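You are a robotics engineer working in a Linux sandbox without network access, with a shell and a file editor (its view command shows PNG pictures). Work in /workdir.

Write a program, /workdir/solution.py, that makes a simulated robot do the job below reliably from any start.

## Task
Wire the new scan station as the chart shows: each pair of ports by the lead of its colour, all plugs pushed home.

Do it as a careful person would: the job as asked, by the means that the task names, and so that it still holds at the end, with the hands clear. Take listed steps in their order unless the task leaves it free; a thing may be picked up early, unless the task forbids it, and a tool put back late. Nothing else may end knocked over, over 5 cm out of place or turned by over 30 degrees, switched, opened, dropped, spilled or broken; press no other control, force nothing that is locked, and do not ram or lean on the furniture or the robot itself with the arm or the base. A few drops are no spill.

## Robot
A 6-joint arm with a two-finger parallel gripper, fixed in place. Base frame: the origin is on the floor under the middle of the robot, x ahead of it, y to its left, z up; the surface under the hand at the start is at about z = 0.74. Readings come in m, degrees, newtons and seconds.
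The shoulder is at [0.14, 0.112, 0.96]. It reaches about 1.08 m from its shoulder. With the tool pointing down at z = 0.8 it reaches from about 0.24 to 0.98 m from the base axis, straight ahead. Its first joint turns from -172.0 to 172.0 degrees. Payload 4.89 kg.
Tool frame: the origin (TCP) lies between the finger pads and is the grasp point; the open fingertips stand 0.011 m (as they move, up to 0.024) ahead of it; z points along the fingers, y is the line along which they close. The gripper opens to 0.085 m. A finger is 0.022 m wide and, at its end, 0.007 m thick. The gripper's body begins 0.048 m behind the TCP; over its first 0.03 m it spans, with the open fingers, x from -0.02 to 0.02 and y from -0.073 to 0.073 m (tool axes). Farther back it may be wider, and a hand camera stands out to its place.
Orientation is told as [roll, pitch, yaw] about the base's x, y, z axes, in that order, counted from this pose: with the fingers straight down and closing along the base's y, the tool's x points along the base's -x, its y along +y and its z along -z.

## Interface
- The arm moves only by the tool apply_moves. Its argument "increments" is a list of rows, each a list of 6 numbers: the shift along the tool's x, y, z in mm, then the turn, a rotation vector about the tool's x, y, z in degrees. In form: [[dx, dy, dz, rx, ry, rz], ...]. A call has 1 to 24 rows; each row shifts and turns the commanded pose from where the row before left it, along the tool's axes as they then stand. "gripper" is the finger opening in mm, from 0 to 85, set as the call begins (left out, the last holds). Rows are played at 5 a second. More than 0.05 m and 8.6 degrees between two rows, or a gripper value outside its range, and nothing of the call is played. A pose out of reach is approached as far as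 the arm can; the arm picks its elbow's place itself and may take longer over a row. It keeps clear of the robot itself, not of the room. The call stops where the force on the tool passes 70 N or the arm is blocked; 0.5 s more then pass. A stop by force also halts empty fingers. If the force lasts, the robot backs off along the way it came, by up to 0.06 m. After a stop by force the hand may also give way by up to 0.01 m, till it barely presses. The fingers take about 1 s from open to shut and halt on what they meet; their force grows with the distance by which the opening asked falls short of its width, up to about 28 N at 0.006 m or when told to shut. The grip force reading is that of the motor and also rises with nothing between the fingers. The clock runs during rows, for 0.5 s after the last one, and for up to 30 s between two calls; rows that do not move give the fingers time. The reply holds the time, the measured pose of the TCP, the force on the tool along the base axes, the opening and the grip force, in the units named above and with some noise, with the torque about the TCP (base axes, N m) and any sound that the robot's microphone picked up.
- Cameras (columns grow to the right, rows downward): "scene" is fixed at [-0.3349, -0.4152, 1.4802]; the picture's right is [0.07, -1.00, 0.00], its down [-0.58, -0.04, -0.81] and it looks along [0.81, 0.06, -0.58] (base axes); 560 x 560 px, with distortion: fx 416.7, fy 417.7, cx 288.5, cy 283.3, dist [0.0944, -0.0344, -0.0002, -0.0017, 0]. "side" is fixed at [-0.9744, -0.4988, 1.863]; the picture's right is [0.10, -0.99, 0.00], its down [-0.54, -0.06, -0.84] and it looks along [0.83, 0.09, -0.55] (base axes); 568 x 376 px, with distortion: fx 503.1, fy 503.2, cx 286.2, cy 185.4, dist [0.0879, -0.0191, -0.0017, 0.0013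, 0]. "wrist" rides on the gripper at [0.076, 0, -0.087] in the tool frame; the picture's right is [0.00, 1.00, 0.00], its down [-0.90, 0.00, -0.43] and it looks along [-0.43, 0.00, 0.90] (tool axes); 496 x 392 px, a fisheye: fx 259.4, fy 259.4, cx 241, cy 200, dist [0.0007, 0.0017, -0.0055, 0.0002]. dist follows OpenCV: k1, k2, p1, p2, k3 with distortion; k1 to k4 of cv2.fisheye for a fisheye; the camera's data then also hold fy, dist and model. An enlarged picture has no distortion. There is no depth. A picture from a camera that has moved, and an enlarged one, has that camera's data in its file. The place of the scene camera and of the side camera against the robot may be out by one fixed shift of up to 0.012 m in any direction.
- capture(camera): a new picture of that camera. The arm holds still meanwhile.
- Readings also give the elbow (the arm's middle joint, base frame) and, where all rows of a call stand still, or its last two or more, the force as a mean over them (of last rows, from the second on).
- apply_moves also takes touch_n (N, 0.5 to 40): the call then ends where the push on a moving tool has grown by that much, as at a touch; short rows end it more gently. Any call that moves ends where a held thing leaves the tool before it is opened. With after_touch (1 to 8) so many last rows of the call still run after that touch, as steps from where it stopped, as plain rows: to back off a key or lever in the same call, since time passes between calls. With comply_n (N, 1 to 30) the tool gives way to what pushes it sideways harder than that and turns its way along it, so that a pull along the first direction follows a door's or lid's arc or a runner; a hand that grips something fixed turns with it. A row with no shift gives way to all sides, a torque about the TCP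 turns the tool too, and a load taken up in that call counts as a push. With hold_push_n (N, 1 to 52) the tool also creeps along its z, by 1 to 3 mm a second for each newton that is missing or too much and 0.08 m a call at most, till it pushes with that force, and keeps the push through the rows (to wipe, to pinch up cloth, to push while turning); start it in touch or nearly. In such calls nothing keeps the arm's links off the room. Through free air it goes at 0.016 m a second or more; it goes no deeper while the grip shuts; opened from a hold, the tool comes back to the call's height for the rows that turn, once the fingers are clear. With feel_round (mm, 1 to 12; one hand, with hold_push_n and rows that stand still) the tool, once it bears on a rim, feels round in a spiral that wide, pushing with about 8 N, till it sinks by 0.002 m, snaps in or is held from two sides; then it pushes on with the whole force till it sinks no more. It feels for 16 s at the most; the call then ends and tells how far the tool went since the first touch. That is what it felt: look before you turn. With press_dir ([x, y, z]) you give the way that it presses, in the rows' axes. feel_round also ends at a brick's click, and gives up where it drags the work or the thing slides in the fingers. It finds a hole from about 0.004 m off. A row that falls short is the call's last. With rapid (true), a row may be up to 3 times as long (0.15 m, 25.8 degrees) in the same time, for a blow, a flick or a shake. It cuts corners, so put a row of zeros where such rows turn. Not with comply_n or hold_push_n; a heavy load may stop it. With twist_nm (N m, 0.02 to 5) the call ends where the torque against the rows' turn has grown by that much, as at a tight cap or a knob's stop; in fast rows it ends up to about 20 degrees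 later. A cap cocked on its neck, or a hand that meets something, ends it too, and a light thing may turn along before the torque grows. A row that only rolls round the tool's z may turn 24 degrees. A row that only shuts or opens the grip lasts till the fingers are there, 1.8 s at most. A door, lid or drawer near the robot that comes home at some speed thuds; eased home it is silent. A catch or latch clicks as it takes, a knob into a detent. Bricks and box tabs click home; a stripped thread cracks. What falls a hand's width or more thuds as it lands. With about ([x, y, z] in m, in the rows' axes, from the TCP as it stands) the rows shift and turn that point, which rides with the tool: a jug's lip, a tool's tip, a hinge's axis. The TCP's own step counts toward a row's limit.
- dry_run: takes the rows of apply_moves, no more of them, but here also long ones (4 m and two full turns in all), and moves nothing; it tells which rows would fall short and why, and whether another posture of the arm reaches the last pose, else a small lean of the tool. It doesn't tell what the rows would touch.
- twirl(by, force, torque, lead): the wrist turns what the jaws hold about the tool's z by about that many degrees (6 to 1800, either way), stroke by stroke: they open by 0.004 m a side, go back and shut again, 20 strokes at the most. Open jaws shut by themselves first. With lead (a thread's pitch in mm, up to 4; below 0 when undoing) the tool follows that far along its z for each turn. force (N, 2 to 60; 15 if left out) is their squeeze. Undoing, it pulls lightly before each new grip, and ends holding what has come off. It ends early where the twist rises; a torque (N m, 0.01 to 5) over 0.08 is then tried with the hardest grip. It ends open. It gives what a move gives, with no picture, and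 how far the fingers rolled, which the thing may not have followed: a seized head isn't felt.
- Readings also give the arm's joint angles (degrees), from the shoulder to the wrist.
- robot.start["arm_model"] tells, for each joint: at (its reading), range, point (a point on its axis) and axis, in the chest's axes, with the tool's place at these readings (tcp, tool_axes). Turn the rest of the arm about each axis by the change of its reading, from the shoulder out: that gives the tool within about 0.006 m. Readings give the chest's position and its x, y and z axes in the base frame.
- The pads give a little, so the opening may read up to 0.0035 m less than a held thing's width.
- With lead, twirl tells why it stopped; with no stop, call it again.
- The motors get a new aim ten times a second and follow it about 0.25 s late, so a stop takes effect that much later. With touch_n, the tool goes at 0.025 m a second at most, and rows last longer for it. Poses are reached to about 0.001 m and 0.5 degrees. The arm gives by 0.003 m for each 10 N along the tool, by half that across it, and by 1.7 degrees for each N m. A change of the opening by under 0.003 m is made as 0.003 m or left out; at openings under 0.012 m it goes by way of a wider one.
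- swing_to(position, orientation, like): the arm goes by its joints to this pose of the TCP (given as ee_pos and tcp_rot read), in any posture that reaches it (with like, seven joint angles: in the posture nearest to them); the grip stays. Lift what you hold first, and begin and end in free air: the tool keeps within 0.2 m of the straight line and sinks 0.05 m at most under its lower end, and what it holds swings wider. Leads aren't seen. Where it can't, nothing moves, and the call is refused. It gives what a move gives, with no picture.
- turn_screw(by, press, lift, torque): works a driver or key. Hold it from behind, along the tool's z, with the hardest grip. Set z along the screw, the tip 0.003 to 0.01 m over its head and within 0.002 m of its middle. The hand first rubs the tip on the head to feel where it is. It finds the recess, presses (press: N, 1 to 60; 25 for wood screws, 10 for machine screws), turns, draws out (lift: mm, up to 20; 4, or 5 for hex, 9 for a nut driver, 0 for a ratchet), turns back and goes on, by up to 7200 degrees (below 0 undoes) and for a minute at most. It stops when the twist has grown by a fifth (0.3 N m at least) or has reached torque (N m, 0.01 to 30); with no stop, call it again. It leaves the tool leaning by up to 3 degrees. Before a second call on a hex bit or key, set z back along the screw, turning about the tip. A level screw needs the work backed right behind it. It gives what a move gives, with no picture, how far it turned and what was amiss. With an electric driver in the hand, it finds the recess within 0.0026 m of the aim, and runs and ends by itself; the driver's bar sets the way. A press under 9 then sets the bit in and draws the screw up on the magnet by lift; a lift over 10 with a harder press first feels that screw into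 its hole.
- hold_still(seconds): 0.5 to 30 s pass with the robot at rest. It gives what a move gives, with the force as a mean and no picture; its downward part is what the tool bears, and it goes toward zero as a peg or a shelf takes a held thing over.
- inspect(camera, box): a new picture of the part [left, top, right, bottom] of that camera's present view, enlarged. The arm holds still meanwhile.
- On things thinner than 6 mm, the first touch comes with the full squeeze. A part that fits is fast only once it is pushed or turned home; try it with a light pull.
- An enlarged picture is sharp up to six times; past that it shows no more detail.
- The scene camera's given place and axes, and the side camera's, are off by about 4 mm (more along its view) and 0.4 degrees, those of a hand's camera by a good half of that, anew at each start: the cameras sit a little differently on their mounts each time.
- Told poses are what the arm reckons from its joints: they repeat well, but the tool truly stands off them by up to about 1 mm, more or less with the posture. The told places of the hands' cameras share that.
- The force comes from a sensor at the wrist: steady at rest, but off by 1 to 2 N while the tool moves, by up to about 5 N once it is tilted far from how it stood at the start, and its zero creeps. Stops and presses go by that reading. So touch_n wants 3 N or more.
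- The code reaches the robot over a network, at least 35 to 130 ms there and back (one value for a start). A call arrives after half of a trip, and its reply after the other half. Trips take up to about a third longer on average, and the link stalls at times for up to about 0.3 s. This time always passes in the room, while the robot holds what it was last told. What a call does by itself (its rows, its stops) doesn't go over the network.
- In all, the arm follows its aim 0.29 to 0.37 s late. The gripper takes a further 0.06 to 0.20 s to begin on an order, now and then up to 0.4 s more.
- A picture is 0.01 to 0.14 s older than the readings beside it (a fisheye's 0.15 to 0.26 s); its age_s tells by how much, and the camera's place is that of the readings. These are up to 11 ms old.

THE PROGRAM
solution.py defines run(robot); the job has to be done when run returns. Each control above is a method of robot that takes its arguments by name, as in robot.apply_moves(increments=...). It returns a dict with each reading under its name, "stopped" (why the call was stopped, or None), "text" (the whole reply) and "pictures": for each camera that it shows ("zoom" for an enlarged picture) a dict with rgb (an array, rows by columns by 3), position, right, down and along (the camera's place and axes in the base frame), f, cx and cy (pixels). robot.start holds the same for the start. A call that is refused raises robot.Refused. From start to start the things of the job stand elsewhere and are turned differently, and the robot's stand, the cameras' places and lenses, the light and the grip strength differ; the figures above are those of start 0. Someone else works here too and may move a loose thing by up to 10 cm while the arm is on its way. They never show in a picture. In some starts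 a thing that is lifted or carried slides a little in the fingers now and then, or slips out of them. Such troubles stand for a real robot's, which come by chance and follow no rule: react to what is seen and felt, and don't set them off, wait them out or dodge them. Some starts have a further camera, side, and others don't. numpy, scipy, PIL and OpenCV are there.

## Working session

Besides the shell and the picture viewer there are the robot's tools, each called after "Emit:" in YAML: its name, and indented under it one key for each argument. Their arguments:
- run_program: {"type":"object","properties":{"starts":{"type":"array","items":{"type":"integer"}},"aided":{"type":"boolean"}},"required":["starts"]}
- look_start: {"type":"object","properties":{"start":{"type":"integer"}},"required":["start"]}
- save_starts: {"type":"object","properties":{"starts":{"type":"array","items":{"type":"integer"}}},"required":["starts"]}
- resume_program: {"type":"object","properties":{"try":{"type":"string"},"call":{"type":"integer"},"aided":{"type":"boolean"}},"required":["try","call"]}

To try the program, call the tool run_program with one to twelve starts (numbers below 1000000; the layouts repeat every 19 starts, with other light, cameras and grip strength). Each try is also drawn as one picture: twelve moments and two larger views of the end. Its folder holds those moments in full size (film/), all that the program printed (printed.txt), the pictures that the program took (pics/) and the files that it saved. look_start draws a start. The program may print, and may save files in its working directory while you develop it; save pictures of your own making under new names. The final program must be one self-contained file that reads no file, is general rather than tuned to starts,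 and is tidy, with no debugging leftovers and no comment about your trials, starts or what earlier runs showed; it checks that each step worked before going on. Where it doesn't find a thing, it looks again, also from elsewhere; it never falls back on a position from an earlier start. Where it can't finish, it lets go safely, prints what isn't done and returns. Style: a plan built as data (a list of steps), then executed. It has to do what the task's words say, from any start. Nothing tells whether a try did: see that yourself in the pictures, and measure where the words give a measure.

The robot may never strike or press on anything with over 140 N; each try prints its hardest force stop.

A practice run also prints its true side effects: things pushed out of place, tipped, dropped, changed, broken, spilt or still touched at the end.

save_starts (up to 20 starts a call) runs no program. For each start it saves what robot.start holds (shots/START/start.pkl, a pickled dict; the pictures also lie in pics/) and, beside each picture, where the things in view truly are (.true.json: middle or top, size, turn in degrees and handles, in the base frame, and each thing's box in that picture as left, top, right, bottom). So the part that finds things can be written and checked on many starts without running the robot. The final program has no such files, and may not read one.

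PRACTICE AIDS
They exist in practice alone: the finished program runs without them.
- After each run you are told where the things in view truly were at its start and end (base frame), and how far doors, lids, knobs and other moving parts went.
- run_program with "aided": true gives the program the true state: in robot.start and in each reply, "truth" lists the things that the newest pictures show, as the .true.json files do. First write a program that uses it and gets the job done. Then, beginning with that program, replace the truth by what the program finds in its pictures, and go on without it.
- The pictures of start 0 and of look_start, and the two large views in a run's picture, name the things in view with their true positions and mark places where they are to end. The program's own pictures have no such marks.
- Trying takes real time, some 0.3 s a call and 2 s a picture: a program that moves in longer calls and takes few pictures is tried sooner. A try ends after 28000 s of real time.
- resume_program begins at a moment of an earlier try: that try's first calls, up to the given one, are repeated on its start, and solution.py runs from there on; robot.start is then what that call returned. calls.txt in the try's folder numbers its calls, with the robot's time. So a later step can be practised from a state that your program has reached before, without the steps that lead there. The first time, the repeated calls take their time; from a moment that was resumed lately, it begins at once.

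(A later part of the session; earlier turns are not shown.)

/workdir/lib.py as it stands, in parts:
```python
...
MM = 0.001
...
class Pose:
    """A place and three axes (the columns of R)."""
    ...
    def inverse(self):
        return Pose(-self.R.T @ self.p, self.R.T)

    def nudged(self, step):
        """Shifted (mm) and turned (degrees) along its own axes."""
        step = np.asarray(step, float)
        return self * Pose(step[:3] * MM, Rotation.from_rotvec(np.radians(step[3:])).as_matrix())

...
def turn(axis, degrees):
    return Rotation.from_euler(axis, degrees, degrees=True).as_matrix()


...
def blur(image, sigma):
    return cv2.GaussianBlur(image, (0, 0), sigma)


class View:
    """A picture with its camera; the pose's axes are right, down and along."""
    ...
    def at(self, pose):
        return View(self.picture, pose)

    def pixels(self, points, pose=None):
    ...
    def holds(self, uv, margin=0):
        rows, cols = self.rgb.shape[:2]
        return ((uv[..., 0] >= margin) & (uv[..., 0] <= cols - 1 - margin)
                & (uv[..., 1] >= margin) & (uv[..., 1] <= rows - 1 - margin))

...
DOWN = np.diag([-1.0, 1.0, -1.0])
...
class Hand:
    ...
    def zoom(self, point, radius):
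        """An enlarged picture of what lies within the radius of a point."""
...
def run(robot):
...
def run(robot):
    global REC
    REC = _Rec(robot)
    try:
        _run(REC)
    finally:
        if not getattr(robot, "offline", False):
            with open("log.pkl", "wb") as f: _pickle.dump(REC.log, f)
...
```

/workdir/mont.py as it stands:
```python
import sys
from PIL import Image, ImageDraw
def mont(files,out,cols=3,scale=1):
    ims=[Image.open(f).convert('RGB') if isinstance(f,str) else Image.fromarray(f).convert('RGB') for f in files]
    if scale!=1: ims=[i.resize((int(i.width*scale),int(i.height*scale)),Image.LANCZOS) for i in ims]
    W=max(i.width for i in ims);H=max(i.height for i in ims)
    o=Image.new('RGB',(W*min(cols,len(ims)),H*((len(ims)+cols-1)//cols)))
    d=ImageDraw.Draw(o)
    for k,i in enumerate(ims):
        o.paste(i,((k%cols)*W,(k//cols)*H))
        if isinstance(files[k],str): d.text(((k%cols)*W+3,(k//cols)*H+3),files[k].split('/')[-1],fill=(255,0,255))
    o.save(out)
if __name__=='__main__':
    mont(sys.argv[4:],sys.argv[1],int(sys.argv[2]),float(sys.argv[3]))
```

Emit:
run_program:
  starts: [8,14,15,17]
  aided: true

```text
start 8: the program ran to its end; ended at 38 s after 31 calls; force stops 0; side effects: none; picture: runs/005_start8/film.png
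truly, at the start (base frame, m): black lead middle [0.571, -0.067, 0.742]; black plug middle [0.646, -0.177, 0.746], turned -163.0 degrees; black plug middle [0.569, -0.2, 0.746], turned -163.0 degrees; blue lead middle [0.586, -0.159, 0.744]; blue plug middle [0.694, -0.238, 0.745], turned -148.0 degrees; blue plug middle [0.626, -0.279, 0.745], turned -148.0 degrees; red lead middle [0.454, -0.277, 0.743]; red plug middle [0.573, -0.335, 0.746], turned -133.0 degrees; red plug middle [0.519, -0.393, 0.746], turned -133.0 degrees; green lead middle [0.409, -0.381, 0.742]; green plug middle [0.498, -0.481, 0.745], turned -156.0 degrees; green plug middle [0.424, -0.513, 0.745], turned -156.0 degrees; yellow lead middle [0.287, -0.519, 0.743]; yellow plug middle [0.408, -0.579, 0.747], turned -134.0 degrees; yellow plug middle [0.353, -0.637, 0.747], turned -134.0 degrees; white lead middle [0.226, -0.454, 0.743]
truly, at the end (base frame, m): black lead middle [0.571, -0.067, 0.742]; black plug middle [0.646, -0.177, 0.746], turned -163.0 degrees; black plug middle [0.569, -0.2, 0.746], turned -163.0 degrees; blue lead middle [0.586, -0.159, 0.744]; blue plug middle [0.694, -0.238, 0.745], turned -148.0 degrees; blue plug middle [0.626, -0.279, 0.745], turned -148.0 degrees; red lead middle [0.454, -0.277, 0.743]; red plug middle [0.573, -0.335, 0.746], turned -133.0 degrees; red plug middle [0.519, -0.393, 0.746], turned -133.0 degrees; green lead middle [0.409, -0.381, 0.742]; green plug middle [0.498, -0.481, 0.745], turned -156.0 degrees; green plug middle [0.424, -0.513, 0.745], turned -156.0 degrees; yellow lead middle [0.287, -0.519, 0.743]; yellow plug middle [0.408, -0.579, 0.747], turned -134.0 degrees; yellow plug middle [0.353, -0.637, 0.747], turned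 -134.0 degrees; white lead middle [0.226, -0.454, 0.743]
[c2 p1] rough [ 596. -504.  740.] -136.5 [ 600. -484.  740.] -136.5 0.5
[c4 p2] row [ 592.98 -492.87  740.  ] -135.3
[c6 p3] -0.11 [('POWER A', [-0.4, -1.3]), ('POWER B', [-0.0, -1.3]), ('TERMINAL DC', [0.2, -1.2]), ('TERMINAL 1', [0.2, -1.2]), ('TERMINAL 2', [0.0, -1.2])]
[c8 p4] -0.25 [('PRINTER DC', [-4.8, -3.5]), ('PRINTER USB', [-3.6, -3.3]), ('POWER A', [-2.2, -3.0]), ('POWER B', [-1.7, -3.0])]
[c10 p5] -0.28 [('PRINTER DC', [-0.7, -2.7]), ('PRINTER USB', [-0.1, -2.6]), ('POWER A', [0.6, -2.4]), ('POWER B', [0.7, -2.4])]
[c12 p6] -0.15 [('POWER A', [2.4, -0.4]), ('POWER B', [2.6, -0.4]), ('TERMINAL DC', [2.6, -0.5]), ('TERMINAL 1', [2.4, -0.5]), ('TERMINAL 2', [2.2, -0.5]), ('TERMINAL 3', [1.7, -0.6])]
[c14 p7] 0.08 [('TERMINAL 1', [0.2, -0.3]), ('TERMINAL 2', [0.4, -0.3]), ('TERMINAL 3', [0.5, -0.2]), ('TERMINAL LAN', [0.4, -0.2]), ('NETWORK LAN', [-0.0, -0.0])]
[c16 p8] 0.15 [('TERMINAL 1', [-2.9, 0.9]), ('TERMINAL 2', [-2.3, 0.9]), ('TERMINAL 3', [-1.8, 0.9]), ('TERMINAL LAN', [-1.4, 0.9]), ('NETWORK LAN', [-1.1, 0.9]), ('SCANNER USB', [-1.3, 0.9])]
[c18 p9] 0.27 [('NETWORK LAN', [0.7, 0.8]), ('SCANNER USB', [0.3, 1.0]), ('SCALE USB', [-0.9, 1.1])]
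[c20 p10] 0.22 [('NETWORK LAN', [1.7, 0.1]), ('SCANNER USB', [0.9, 0.4])]
[c20 p10] station [ 590.59 -490.63  739.8 ] -134.95 fix [ 0.98 -2.09 -2.68] [-0.02 -0.2  -0.21] [[0.0, -0.1, 0.1], [0.3, -0.1, -0.1], [0.1, 0.1, 0.2], [-0.0, 0.0, 0.2], [-0.2, 0.1, 0.0], [-0.1, 0.1, -0.2], [0.0, 0.1, -0.1], [-0.1, -0.0, -0.0]]
[c20 p10] mount [ 76.3   0.  -86. ]

start 14: the program ran to its end; ended at 37 s after 31 calls; force stops 0; side effects: none; picture: runs/005_start14/film.png
truly, at the start (base frame, m): black lead middle [0.799, -0.118, 0.743]; black plug middle [0.907, -0.197, 0.746], turned -144.0 degrees; black plug middle [0.842, -0.244, 0.746], turned -144.0 degrees; blue lead middle [0.653, -0.229, 0.742]; blue plug middle [0.774, -0.283, 0.745], turned -132.0 degrees; blue plug middle [0.721, -0.343, 0.745], turned -130.0 degrees; red lead middle [0.672, -0.316, 0.743]; red plug middle [0.788, -0.378, 0.746], turned -135.0 degrees; red plug middle [0.732, -0.435, 0.746], turned -134.0 degrees; green lead middle [0.568, -0.337, 0.742]; green plug middle [0.668, -0.426, 0.745], turned -149.0 degrees; green plug middle [0.6, -0.467, 0.745], turned -149.0 degrees; yellow lead middle [0.458, -0.483, 0.743]; yellow plug middle [0.528, -0.599, 0.747], turned -166.0 degrees; yellow plug middle [0.45, -0.618, 0.747], turned -166.0 degrees; white lead middle [0.286, -0.691, 0.742]
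truly, at the end (base frame, m): black lead middle [0.799, -0.118, 0.743]; black plug middle [0.907, -0.197, 0.746], turned -144.0 degrees; black plug middle [0.842, -0.244, 0.746], turned -144.0 degrees; blue lead middle [0.653, -0.229, 0.742]; blue plug middle [0.774, -0.283, 0.745], turned -132.0 degrees; blue plug middle [0.721, -0.343, 0.745], turned -130.0 degrees; red lead middle [0.672, -0.316, 0.743]; red plug middle [0.788, -0.378, 0.746], turned -135.0 degrees; red plug middle [0.732, -0.435, 0.746], turned -134.0 degrees; green lead middle [0.568, -0.337, 0.742]; green plug middle [0.668, -0.426, 0.745], turned -149.0 degrees; green plug middle [0.6, -0.467, 0.745], turned -149.0 degrees; yellow lead middle [0.458, -0.483, 0.743]; yellow plug middle [0.528, -0.599, 0.747], turned -166.0 degrees; yellow plug middle [0.45, -0.618, 0.747], turned -166.0 degrees; white lead middle [0.286, -0.691, 0.742]
[c2 p1] rough [ 708. -532.  740.] -135.5 [ 700. -520.  740.] -135.5 0.51
[c4 p2] row [ 695.43 -525.62  740.  ] -134.9
[c6 p3] -0.11 [('POWER A', [0.5, 0.3]), ('POWER B', [0.4, 0.3]), ('TERMINAL DC', [0.4, 0.3]), ('TERMINAL 1', [0.4, 0.4]), ('TERMINAL 2', [0.5, 0.4])]
[c8 p4] -0.25 [('PRINTER DC', [2.6, 1.7]), ('PRINTER USB', [2.1, 1.7]), ('POWER A', [1.4, 1.8]), ('POWER B', [1.2, 1.8])]
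[c10 p5] -0.28 [('PRINTER DC', [0.5, 0.8]), ('PRINTER USB', [0.3, 0.8]), ('POWER A', [0.1, 0.8]), ('POWER B', [0.0, 0.8])]
[c12 p6] -0.15 [('POWER A', [-0.6, -0.4]), ('POWER B', [-0.6, -0.5]), ('TERMINAL DC', [-0.4, -0.6]), ('TERMINAL 1', [-0.1, -0.7]), ('TERMINAL 2', [0.2, -0.8]), ('TERMINAL 3', [0.5, -0.8])]
[c14 p7] 0.08 [('TERMINAL 1', [0.5, 0.3]), ('TERMINAL 2', [0.4, 0.3]), ('TERMINAL 3', [0.3, 0.3]), ('TERMINAL LAN', [0.3, 0.3]), ('NETWORK LAN', [0.3, 0.4])]
[c16 p8] 0.15 [('TERMINAL 1', [2.0, -0.8]), ('TERMINAL 2', [1.6, -0.7]), ('TERMINAL 3', [1.4, -0.6]), ('TERMINAL LAN', [1.2, -0.4]), ('NETWORK LAN', [1.0, -0.2]), ('SCANNER USB', [1.1, 0.0])]
[c18 p9] 0.27 [('NETWORK LAN', [-0.1, -0.6]), ('SCANNER USB', [0.2, -0.5]), ('SCALE USB', [0.7, -0.5])]
[c20 p10] 0.22 [('NETWORK LAN', [-0.5, -0.0]), ('SCANNER USB', [-0.2, -0.3])]
[c20 p10] station [ 696.71 -526.59  739.88] -135.02 fix [ 0.02 -0.11  1.49] [-0.23  0.11  0.1 ] [[-0.1, 0.1, -0.0], [-0.1, -0.0, -0.1], [0.1, -0.1, 0.0], [-0.1, 0.2, 0.2], [0.0, -0.3, -0.0], [0.0, 0.1, -0.1], [0.1, 0.1, 0.1], [0.0, -0.1, 0.0]]
[c20 p10] mount [ 75.5  -0.6 -86.2]

start 15: the program ran to its end; ended at 35 s after 31 calls; force stops 0; side effects: none; picture: runs/005_start15/film.png
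truly, at the start (base frame, m): black lead middle [0.071, 0.771, 0.743]; black plug middle [0.191, 0.828, 0.746], turned -82.0 degrees; black plug middle [0.202, 0.749, 0.746], turned -82.0 degrees; blue lead middle [0.174, 0.543, 0.743]; blue plug middle [0.248, 0.653, 0.745], turned -51.0 degrees; blue plug middle [0.298, 0.59, 0.746], turned -51.0 degrees; red lead middle [0.286, 0.578, 0.743]; red plug middle [0.347, 0.697, 0.746], turned -44.0 degrees; red plug middle [0.404, 0.641, 0.746], turned -44.0 degrees; green lead middle [0.432, 0.361, 0.742]; green plug middle [0.443, 0.494, 0.745], turned -22.0 degrees; green plug middle [0.517, 0.463, 0.745], turned -22.0 degrees; yellow lead middle [0.509, 0.247, 0.743]; yellow plug middle [0.512, 0.382, 0.747], turned -18.0 degrees; yellow plug middle [0.588, 0.357, 0.747], turned -18.0 degrees; white lead middle [0.608, 0.143, 0.742]
truly, at the end (base frame, m): black lead middle [0.071, 0.771, 0.743]; black plug middle [0.191, 0.828, 0.746], turned -82.0 degrees; black plug middle [0.202, 0.749, 0.746], turned -82.0 degrees; blue lead middle [0.174, 0.543, 0.743]; blue plug middle [0.248, 0.653, 0.745], turned -51.0 degrees; blue plug middle [0.298, 0.59, 0.746], turned -51.0 degrees; red lead middle [0.286, 0.578, 0.743]; red plug middle [0.347, 0.697, 0.746], turned -44.0 degrees; red plug middle [0.404, 0.641, 0.746], turned -44.0 degrees; green lead middle [0.432, 0.361, 0.742]; green plug middle [0.443, 0.494, 0.745], turned -22.0 degrees; green plug middle [0.517, 0.463, 0.745], turned -22.0 degrees; yellow lead middle [0.509, 0.247, 0.743]; yellow plug middle [0.512, 0.382, 0.747], turned -18.0 degrees; yellow plug middle [0.588, 0.357, 0.747], turned -18.0 degrees; white lead middle [0.608, 0.143,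 0.742]
[c2 p1] rough [500. 592. 740.] -43.5 [488. 584. 740.] -44.5 0.47
[c4 p2] row [490.78 589.12 740.  ] -44.8
[c6 p3] -0.11 [('POWER A', [0.7, 1.1]), ('POWER B', [0.0, 0.9]), ('TERMINAL DC', [-1.0, 0.8]), ('TERMINAL 1', [-1.4, 0.7]), ('TERMINAL 2', [-1.7, 0.6])]
[c8 p4] -0.25 [('PRINTER DC', [2.7, 1.8]), ('PRINTER USB', [1.6, 1.5]), ('POWER A', [-0.2, 1.0]), ('POWER B', [-0.8, 0.8])]
[c10 p5] -0.28 [('PRINTER DC', [0.6, 1.2]), ('PRINTER USB', [-0.1, 1.3]), ('POWER A', [-1.4, 1.2]), ('POWER B', [-1.9, 1.1])]
[c12 p6] -0.15 [('POWER A', [-0.8, -0.1]), ('POWER B', [-1.2, -0.1]), ('TERMINAL DC', [-1.7, -0.0]), ('TERMINAL 1', [-1.7, -0.0]), ('TERMINAL 2', [-1.6, -0.0]), ('TERMINAL 3', [-1.5, -0.0])]
[c14 p7] 0.08 [('TERMINAL 1', [0.8, -0.2]), ('TERMINAL 2', [0.3, -0.3]), ('TERMINAL 3', [-0.2, -0.3]), ('TERMINAL LAN', [-0.6, -0.4]), ('NETWORK LAN', [-1.0, -0.4])]
[c16 p8] 0.15 [('TERMINAL 1', [2.7, -0.4]), ('TERMINAL 2', [1.8, -0.4]), ('TERMINAL 3', [1.1, -0.5]), ('TERMINAL LAN', [0.4, -0.6]), ('NETWORK LAN', [-0.5, -0.7]), ('SCANNER USB', [-0.8, -0.9])]
[c18 p9] 0.27 [('NETWORK LAN', [0.1, -0.9]), ('SCANNER USB', [-0.4, -0.9]), ('SCALE USB', [-0.5, -0.9])]
[c20 p10] 0.22 [('NETWORK LAN', [-0.3, -0.8]), ('SCANNER USB', [-0.7, -0.9])]
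[c20 p10] station [491.2  590.02 739.51] -45.03 fix [-1.12  0.8  -1.22] [0.11 0.21 0.11] [[0.2, -0.2, -0.2], [-0.0, 0.1, 0.2], [-0.0, -0.0, -0.0], [-0.0, 0.2, 0.0], [0.1, -0.1, 0.1], [-0.1, 0.1, 0.0], [-0.1, -0.0, -0.2], [0.0, -0.0, 0.1]]
[c20 p10] mount [ 75.5  -0.5 -86.1]

start 17: the program ran to its end; ended at 36 s after 31 calls; force stops 0; side effects: none; picture: runs/005_start17/film.png
truly, at the start (base frame, m): black lead middle [0.689, 0.036, 0.743]; black plug middle [0.806, -0.028, 0.746], turned -136.0 degrees; black plug middle [0.748, -0.083, 0.746], turned -136.0 degrees; blue lead middle [0.597, -0.062, 0.743]; blue plug middle [0.689, -0.158, 0.745], turned -152.0 degrees; blue plug middle [0.621, -0.193, 0.745], turned -157.0 degrees; red lead middle [0.619, -0.157, 0.743]; red plug middle [0.695, -0.275, 0.746], turned -165.0 degrees; red plug middle [0.613, -0.282, 0.746], turned -155.0 degrees; green lead middle [0.434, -0.3, 0.742]; green plug middle [0.531, -0.392, 0.745], turned -151.0 degrees; green plug middle [0.462, -0.431, 0.745], turned -151.0 degrees; yellow lead middle [0.294, -0.421, 0.743]; yellow plug middle [0.425, -0.458, 0.747], turned -123.0 degrees; yellow plug middle [0.381, -0.525, 0.747], turned -123.0 degrees; white lead middle [0.133, -0.453, 0.742]
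truly, at the end (base frame, m): black lead middle [0.689, 0.036, 0.743]; black plug middle [0.806, -0.028, 0.746], turned -136.0 degrees; black plug middle [0.748, -0.083, 0.746], turned -136.0 degrees; blue lead middle [0.597, -0.062, 0.743]; blue plug middle [0.689, -0.158, 0.745], turned -152.0 degrees; blue plug middle [0.621, -0.193, 0.745], turned -157.0 degrees; red lead middle [0.619, -0.157, 0.743]; red plug middle [0.695, -0.275, 0.746], turned -165.0 degrees; red plug middle [0.613, -0.282, 0.746], turned -155.0 degrees; green lead middle [0.434, -0.3, 0.742]; green plug middle [0.531, -0.392, 0.745], turned -151.0 degrees; green plug middle [0.462, -0.431, 0.745], turned -151.0 degrees; yellow lead middle [0.294, -0.421, 0.743]; yellow plug middle [0.425, -0.458, 0.747], turned -123.0 degrees; yellow plug middle [0.381, -0.525, 0.747], turned -123.0 degrees; white lead middle [0.133, -0.453, 0.742]
[c2 p1] rough [ 636. -400.  740.] -136.5 [ 632. -384.  740.] -136.5 0.51
[c4 p2] row [ 623.99 -387.19  740.  ] -135.0
[c6 p3] -0.11 [('POWER A', [-0.8, 0.8]), ('POWER B', [-0.3, 0.7]), ('TERMINAL DC', [0.7, 0.4]), ('TERMINAL 1', [1.3, 0.3]), ('TERMINAL 2', [1.9, 0.2])]
[c8 p4] -0.25 [('PRINTER DC', [0.8, 2.7]), ('PRINTER USB', [0.8, 2.5]), ('POWER A', [0.8, 2.2]), ('POWER B', [0.9, 2.0])]
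[c10 p5] -0.28 [('PRINTER DC', [-0.4, 0.4]), ('PRINTER USB', [0.3, 0.2]), ('POWER A', [1.5, 0.0]), ('POWER B', [2.1, -0.1])]
[c12 p6] -0.15 [('POWER A', [-0.1, -0.1]), ('POWER B', [0.9, -0.1]), ('TERMINAL DC', [2.5, -0.3]), ('TERMINAL 1', [3.4, -0.3]), ('TERMINAL 2', [4.3, -0.4]), ('TERMINAL 3', [5.2, -0.5])]
[c14 p7] 0.08 [('TERMINAL 1', [-1.1, 0.9]), ('TERMINAL 2', [-0.7, 0.7]), ('TERMINAL 3', [-0.2, 0.6]), ('TERMINAL LAN', [0.2, 0.5]), ('NETWORK LAN', [1.3, 0.4])]
[c16 p8] 0.15 [('TERMINAL 1', [-1.4, 0.9]), ('TERMINAL 2', [-1.2, 0.8]), ('TERMINAL 3', [-0.8, 0.7]), ('TERMINAL LAN', [-0.5, 0.7]), ('NETWORK LAN', [0.2, 0.6]), ('SCANNER USB', [1.1, 0.6])]
[c18 p9] 0.27 [('NETWORK LAN', [-0.8, 0.9]), ('SCANNER USB', [0.3, 0.7]), ('SCALE USB', [1.6, 0.4])]
[c20 p10] 0.22 [('NETWORK LAN', [0.4, -1.1]), ('SCANNER USB', [2.6, -1.4])]
[c20 p10] station [ 624.75 -385.34  739.92] -135.03 fix [ 2.17 -1.04  3.  ] [-0.03  0.02 -0.07] [[0.0, 0.1, -0.1], [-0.2, -0.3, 0.1], [-0.0, 0.2, 0.1], [0.1, 0.1, 0.0], [0.1, -0.1, -0.1], [0.1, 0.1, 0.3], [-0.0, -0.2, -0.2], [-0.3, -0.0, -0.2]]
[c20 p10] mount [ 76.5   0.  -86.2]
```

```bash
cd /workdir; ls runs/005_start8; cat > rp.py <<'EOF'
import pickle,glob,json,numpy as np
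from PIL import Image
def load(run):
    d=glob.glob(f'runs/{run}')[0] if not run.startswith('runs/') else run
    log=pickle.load(open(d+'/log.pkl','rb'))
    fs=sorted(glob.glob(d+'/pics/*.png')); first=[f for f in fs if '/000_' in f]; rest=[f for f in fs if '/000_' not in f]
    k=0; pics=[None]
    for i,(name,kw,r) in enumerate(log):
        for c,p in (r.get('pictures') or {}).items():
            if i==0:
                ff=[f for f in first if c in f.split('/')[-1]]; p['file']=ff[0] if ff else None
            else:
                p['file']=rest[k]; k+=1; p['call']=i; pics.append(p)
    return log,pics
def pic(p):
    q=dict(p); q['rgb']=np.array(Image.open(p['file']).convert('RGB')); return q
EOF
python3 -c "
from rp import *
from lib import *
from mont import mont
ims=[]
for s in (8,14,15,17):
    log,pics=load(f'005_start{s}')
    M=[]
    for p in pics[1:]:
        r=log[p['call']-1][2]; T=Pose(np.array(r['ee_pos']),Rotation.from_euler('xyz',r['tcp_rot'],degrees=True).as_matrix()@DOWN)
        m=T.inverse()*View(pic(p)).pose; M.append([*m.p*1000,*np.degrees(Rotation.from_matrix(m.R@turn('z',-90)).as_rotvec())])
    print(np.mean(M,0).round(2),np.std(M,0).round(2))
    ims+= [pics[k]['file'] for k in (11,13,15,17)]
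print(log[-1][2].keys())
mont(ims,'tmp/a.png',4,0.9)
"
```

```text
calls.txt
film
film.png
pics
printed.txt
solution.pyTraceback (most recent call last):
  File "<string>", line 7, in <module>
    log,pics=load(f'005_start{s}')
             ~~~~^^^^^^^^^^^^^^^^^
  File "/workdir/rp.py", line 5, in load
    log=pickle.load(open(d+'/log.pkl','rb'))
                    ~~~~^^^^^^^^^^^^^^^^^^^
FileNotFoundError: [Errno 2] No such file or directory: 'runs/005_start8/log.pkl'
```

View /workdir/tmp/a.png

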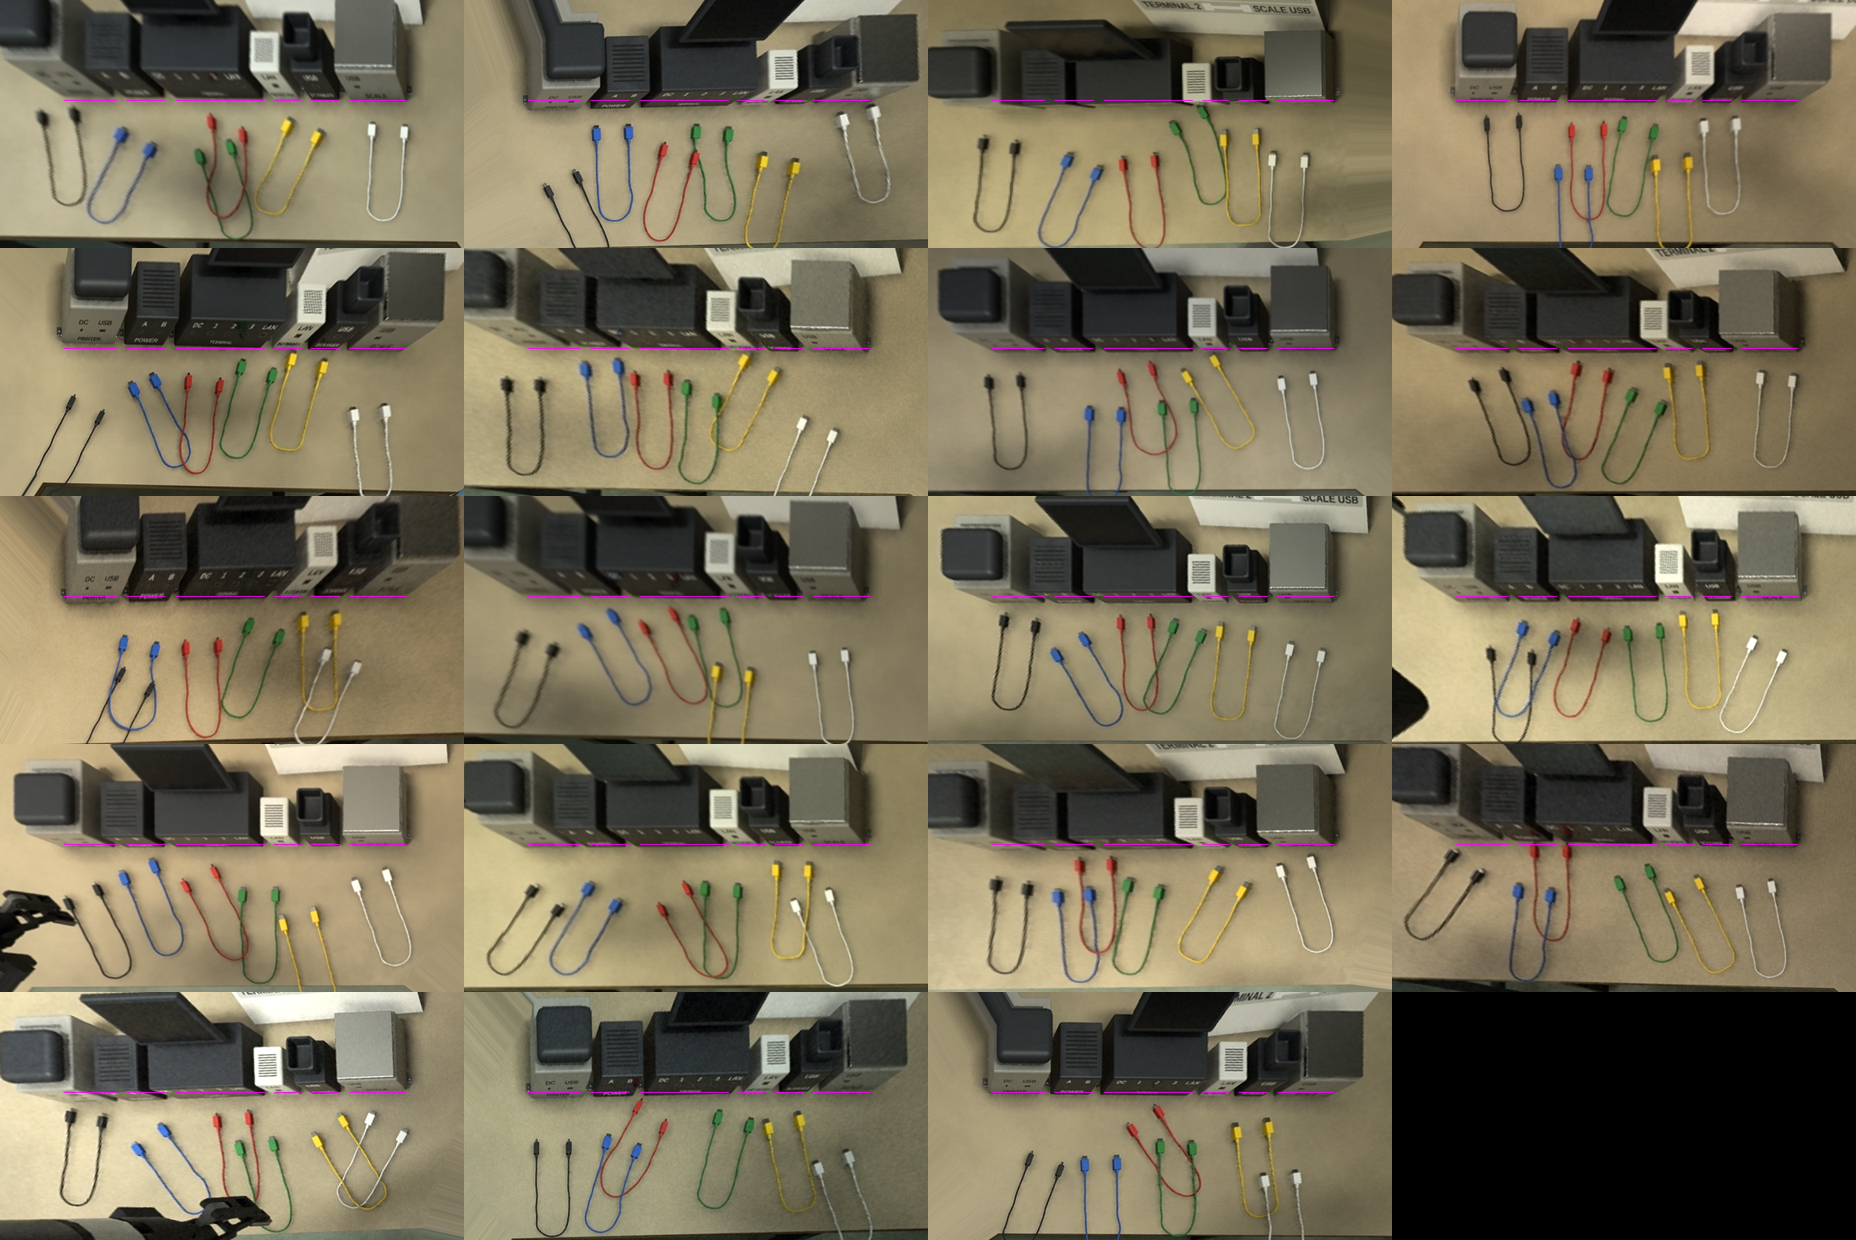

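```bash
cd /workdir; ls -la . pics runs/005_start8 | head -50; python3 mont.py tmp/a.png 4 0.9 $(for s in 8 14 15 17; do ls runs/005_start$s/pics/*zoom.png | tail -4; done)
```

```text
.:
total 112
drwxr-xr-x  8 agent agent  4096 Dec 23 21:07 .
drwxr-xr-x 22 root  root   4096 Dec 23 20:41 ..
-rw-r--r--  1 agent agent  1470 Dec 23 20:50 base.py
-rwxr-xr-x  1 agent agent    76 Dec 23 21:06 build.sh
-rw-r--r--  1 agent agent  2128 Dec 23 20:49 geo.py
-rw-r--r--  1 agent agent 21511 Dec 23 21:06 lib.py
-rw-r--r--  1 agent agent   756 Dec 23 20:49 mont.py
drwxr-xr-x  2 agent agent  4096 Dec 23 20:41 pics
-rw-r--r--  1 agent agent   748 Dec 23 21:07 rp.py
drwxr-xr-x  9 agent agent  4096 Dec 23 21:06 runs
drwxr-xr-x 21 agent agent  4096 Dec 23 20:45 shots
-rw-r--r--  1 agent agent 21511 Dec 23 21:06 solution.py
drwxr-xr-x  2 agent agent  4096 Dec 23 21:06 src
drwxr-xr-x  3 agent agent  4096 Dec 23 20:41 start0
-rw-r--r--  1 agent agent   773 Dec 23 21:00 t1.py
-rw-r--r--  1 agent agent  3391 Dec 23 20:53 t2.py
-rw-r--r--  1 agent agent   999 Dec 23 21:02 t3.py
drwxr-xr-x  2 agent agent  4096 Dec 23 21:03 tmp

pics:
total 8
drwxr-xr-x 2 agent agent 4096 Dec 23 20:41 .
drwxr-xr-x 8 agent agent 4096 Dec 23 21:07 ..

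runs/005_start8:
total 972
drwxr-xr-x 4 agent agent   4096 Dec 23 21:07 .
drwxr-xr-x 9 agent agent   4096 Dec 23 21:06 ..
-rw-r--r-- 1 agent agent    599 Jan  1  1970 calls.txt
drwxr-xr-x 2 agent agent   4096 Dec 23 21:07 film
-rw-r--r-- 1 agent agent 943312 Jan  1  1970 film.png
drwxr-xr-x 2 agent agent   4096 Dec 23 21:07 pics
-rw-r--r-- 1 agent agent   1530 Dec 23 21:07 printed.txt
-rw-r--r-- 1 agent agent  21511 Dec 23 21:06 solution.py
```

View /workdir/tmp/a.png

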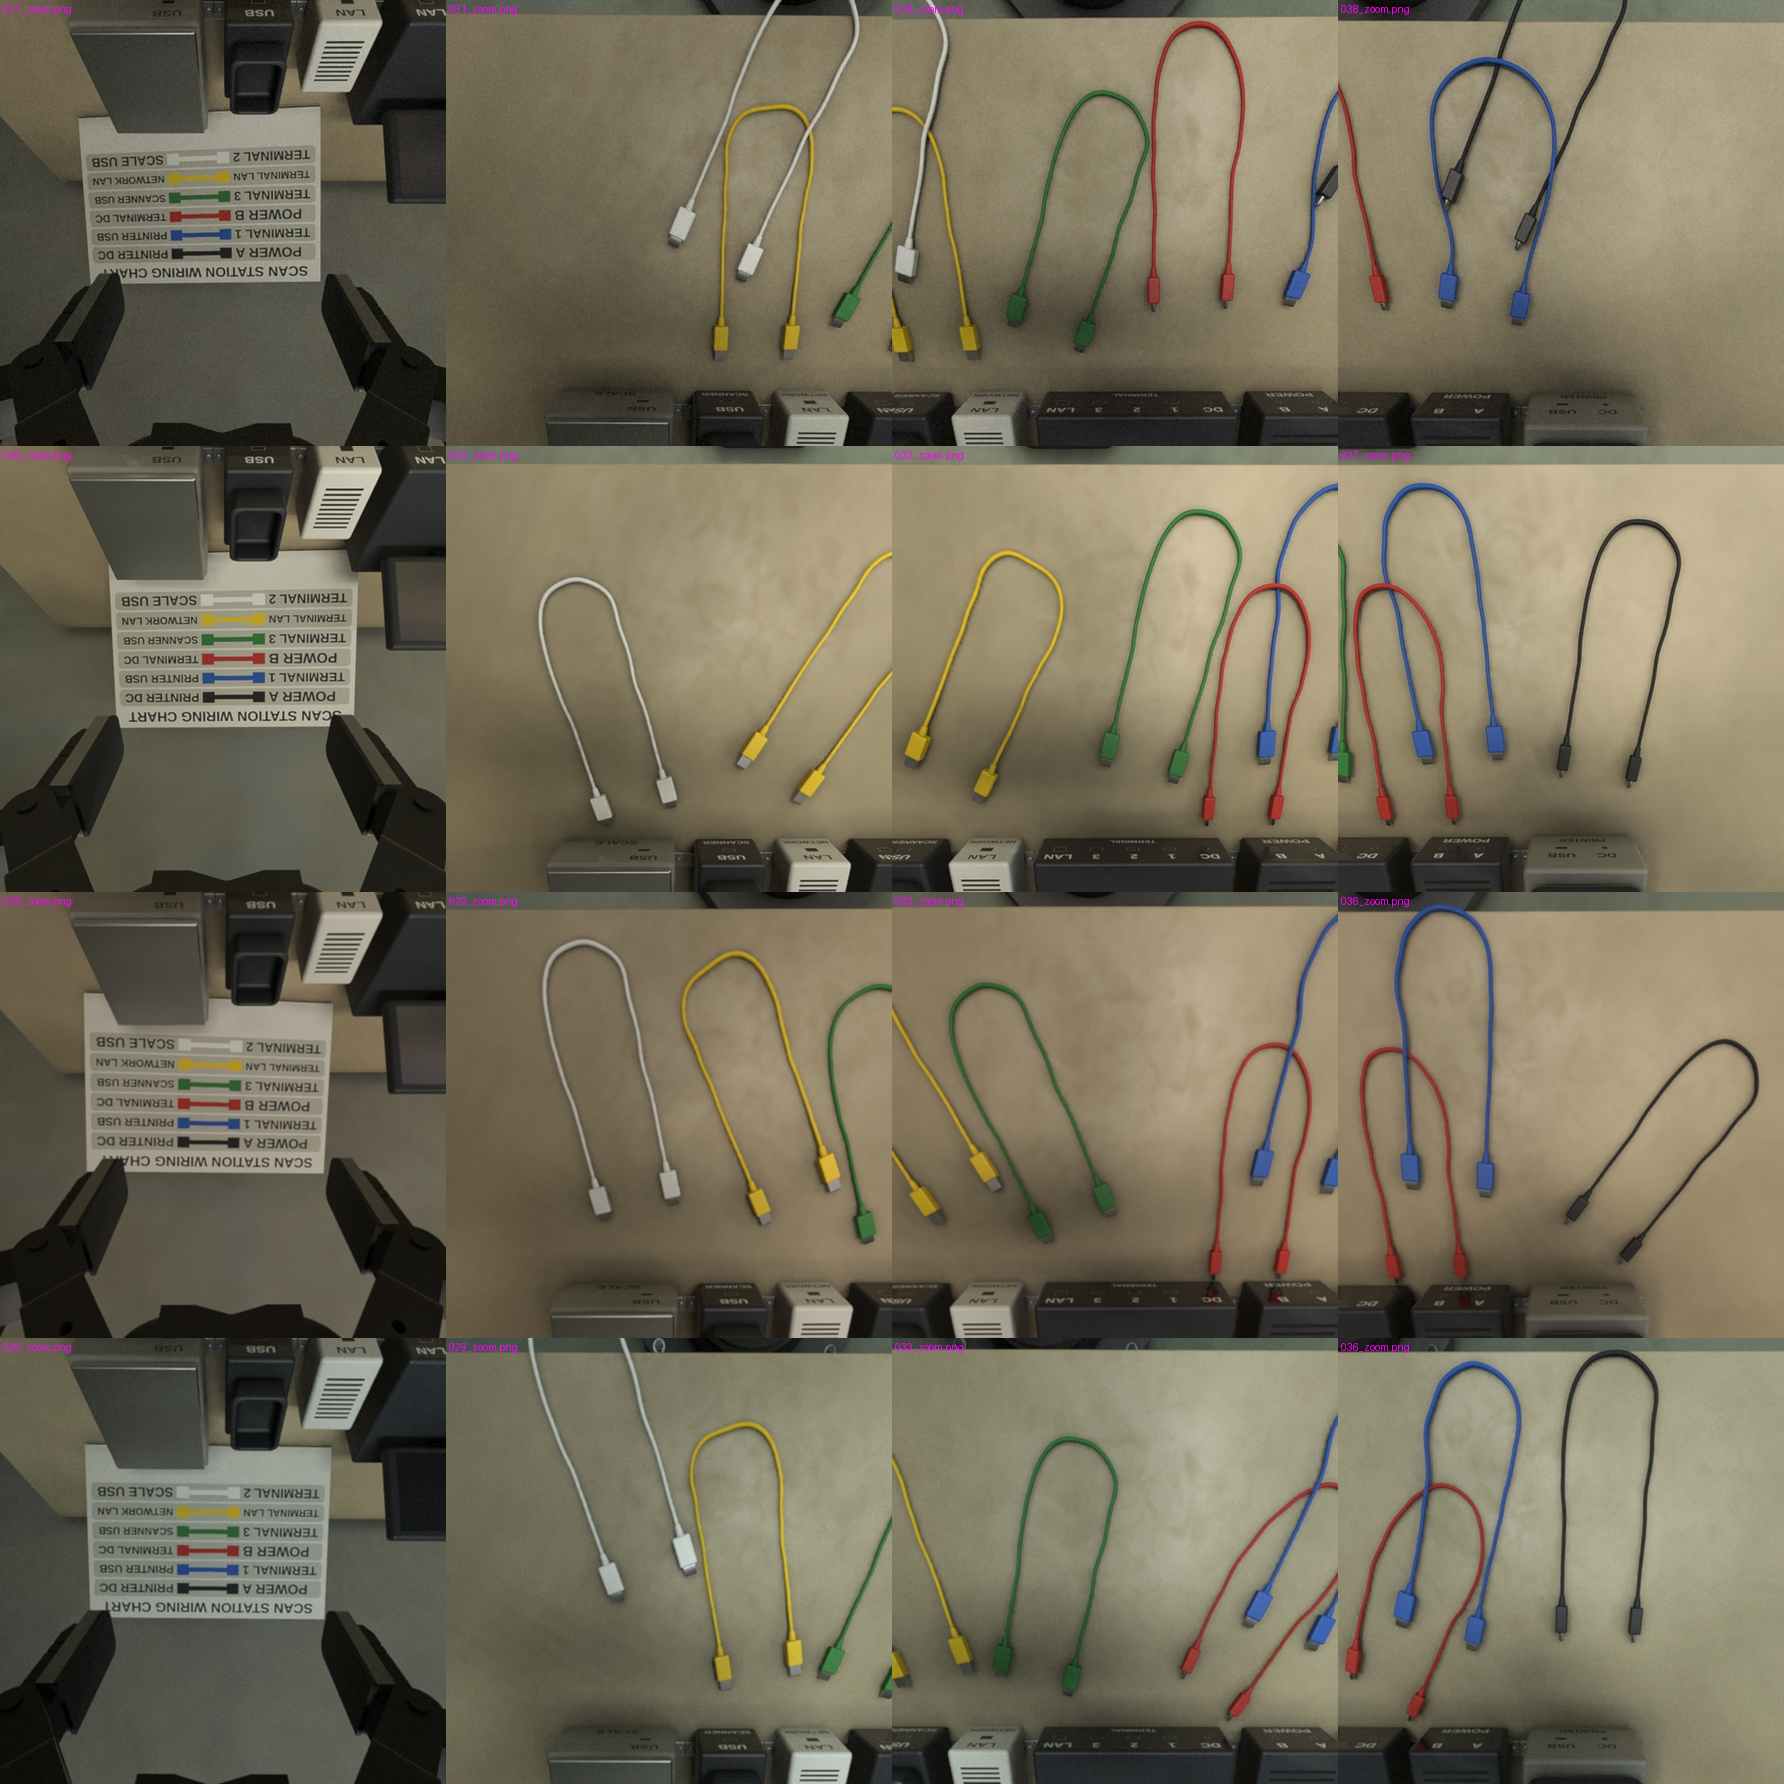

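```bash
cd /workdir; cat > t4.py <<'EOF'
from lib import *
import geo,glob,json,re
ST={8:([590.59,-490.63],-134.95,[0.98,-2.09,-2.68,-0.02,-0.2,-0.21]),14:([696.71,-526.59],-135.02,[0.02,-0.11,1.49,-.23,.11,.1]),15:([491.2,590.02],-45.03,[-1.12,.8,-1.22,.11,.21,.11]),17:([624.75,-385.34],-135.03,[2.17,-1.04,3,-.03,.02,-.07])}
def get(s):
    st=Pose(np.array([*ST[s][0],740])*MM,turn('z',ST[s][1]))
    V=[View(geo.load(f)) for f in sorted(glob.glob(f'runs/005_start{s}/pics/*zoom.png'))[-3:]]
    return st,[v.at(v.pose.nudged(ST[s][2])) for v in V]
def truth(s):
    d={}
    for f in glob.glob(f'shots/{s}/pics/*.true.json'):
        for t in json.load(open(f))['things']:
            if 'plug' in t['name']: d[(t['name'].split()[0],tuple(t['centre']))]=t
    return d
if __name__=='__main__':
  W={8:[(1,683,222),(1,750,258)],14:[(1,602,806-446),(1,667,788-446)],15:[(1,599,1198-892),(1,670,1183-892)],17:[(1,610,1577-1338),(1,684,1550-1338)]}
  for s in ST:
    st,V=get(s); out={}
    for v in V:
        bg=cv2.medianBlur(v.rgb.astype(np.uint8),71).astype(np.float32); sig=np.log((blur(v.rgb,1)+8)/(bg+8))
        for (n,c),t in truth(s).items():
            uv=v.pixels(np.array(c)+[0,0,.006])
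            if v.holds(uv,10): out.setdefault(n,[]).append(sig[int(uv[1]),int(uv[0])])
        if v is V[0]:
            for _,x,y in W[s]: out.setdefault('white',[]).append(sig[int(y/.9),int((x-446)/.9)])
        T=np.log(v.rgb[60:400].reshape(-1,3)+8); c=np.c_[T[:,0]-T[:,1],T[:,2]-T[:,1]]; print('   table',np.median(v.rgb[60:400].reshape(-1,3),0),np.percentile(c,[10,50,90],axis=0).round(2).tolist())
    for n,l in sorted(out.items()):
        l=np.array(l); print(s,n,[[round(float(x),2) for x in (q[0]-q[1],q[2]-q[1],q.mean())] for q in l])
EOF
python3 t4.py
```

```text
   table [117. 109.  85.] [[0.05, -0.25], [0.07, -0.22], [0.09, -0.19]]
   table [139. 129. 103.] [[0.04, -0.24], [0.07, -0.21], [0.09, -0.16]]
   table [150. 140. 114.] [[0.05, -0.23], [0.06, -0.19], [0.08, -0.16]]
8 black [[-0.05, 0.14, -0.46], [-0.05, 0.15, -0.39]]
8 blue [[-0.45, 0.69, -0.28], [-0.43, 0.69, -0.26], [-0.43, 0.68, -0.22]]
8 green [[-0.62, -0.31, -0.38], [-0.63, -0.33, -0.42], [-0.65, -0.31, -0.41]]
8 red [[0.74, 0.13, -0.31], [0.65, 0.13, -0.22], [0.84, 0.12, -0.37]]
8 white [[-0.07, 0.14, 0.48], [-0.08, 0.18, 0.52]]
8 yellow [[0.06, -0.94, 0.05], [0.07, -0.98, 0.04], [0.1, -1.14, -0.02]]
   table [146. 135. 104.] [[0.07, -0.26], [0.08, -0.24], [0.09, -0.2]]
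   table [157. 145. 113.] [[0.07, -0.26], [0.08, -0.23], [0.09, -0.19]]
   table [170. 158. 127.] [[0.06, -0.23], [0.07, -0.2], [0.08, -0.18]]
14 black [[-0.08, 0.18, -0.82], [-0.08, 0.18, -0.76]]
14 blue [[-0.49, 0.7, -0.22], [-0.44, 0.67, -0.23], [-0.51, 0.68, -0.23]]
14 green [[-0.61, -0.3, -0.33], [-0.54, -0.26, -0.29]]
14 red [[0.88, 0.1, -0.37], [0.88, 0.11, -0.34], [0.89, 0.1, -0.38], [0.91, 0.09, -0.36]]
14 white [[-0.07, 0.17, 0.67], [-0.07, 0.17, 0.54]]
14 yellow [[0.08, -0.97, 0.0], [0.08, -0.79, 0.08], [0.07, -1.08, -0.01], [0.07, -1.13, -0.0]]
   table [120. 108.  84.] [[0.09, -0.25], [0.1, -0.23], [0.12, -0.2]]
   table [141. 126. 100.] [[0.09, -0.24], [0.1, -0.22], [0.12, -0.19]]
   table [156. 141. 113.] [[0.09, -0.23], [0.1, -0.21], [0.11, -0.18]]
15 black [[-0.08, 0.19, -0.82], [-0.08, 0.18, -0.7]]
15 blue [[-0.43, 0.65, -0.21], [-0.39, 0.66, -0.2], [-0.44, 0.67, -0.2]]
15 green [[-0.67, -0.35, -0.42], [-0.53, -0.25, -0.28], [-0.65, -0.34, -0.44]]
15 red [[0.89, 0.07, -0.33], [0.87, 0.11, -0.31], [0.86, 0.08, -0.3], [0.89, 0.1, -0.3]]
15 white [[-0.08, 0.16, 0.54], [-0.07, 0.14, 0.51]]
15 yellow [[0.08, -0.8, 0.14], [0.08, -0.83, 0.08], [0.08, -0.89, 0.13], [0.07, -1.11, 0.0]]
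   table [121. 119.  96.] [[0.0, -0.22], [0.02, -0.19], [0.04, -0.16]]
   table [137. 134. 111.] [[0.0, -0.21], [0.02, -0.18], [0.04, -0.14]]
   table [151. 149. 124.] [[0.01, -0.2], [0.02, -0.17], [0.03, -0.14]]
17 black [[-0.09, 0.18, -0.68], [-0.07, 0.19, -0.61]]
17 blue [[-0.5, 0.67, -0.29], [-0.4, 0.64, -0.22], [-0.43, 0.66, -0.2], [-0.45, 0.69, -0.25]]
17 green [[-0.63, -0.3, -0.39], [-0.65, -0.35, -0.41], [-0.66, -0.34, -0.42]]
17 red [[0.87, 0.08, -0.33], [0.8, 0.1, -0.36], [0.88, 0.09, -0.32], [0.89, 0.1, -0.4]]
17 white [[-0.07, 0.15, 0.51], [-0.07, 0.15, 0.5]]
17 yellow [[0.08, -0.87, 0.09], [0.08, -0.87, 0.05], [0.09, -1.06, 0.01]]
```

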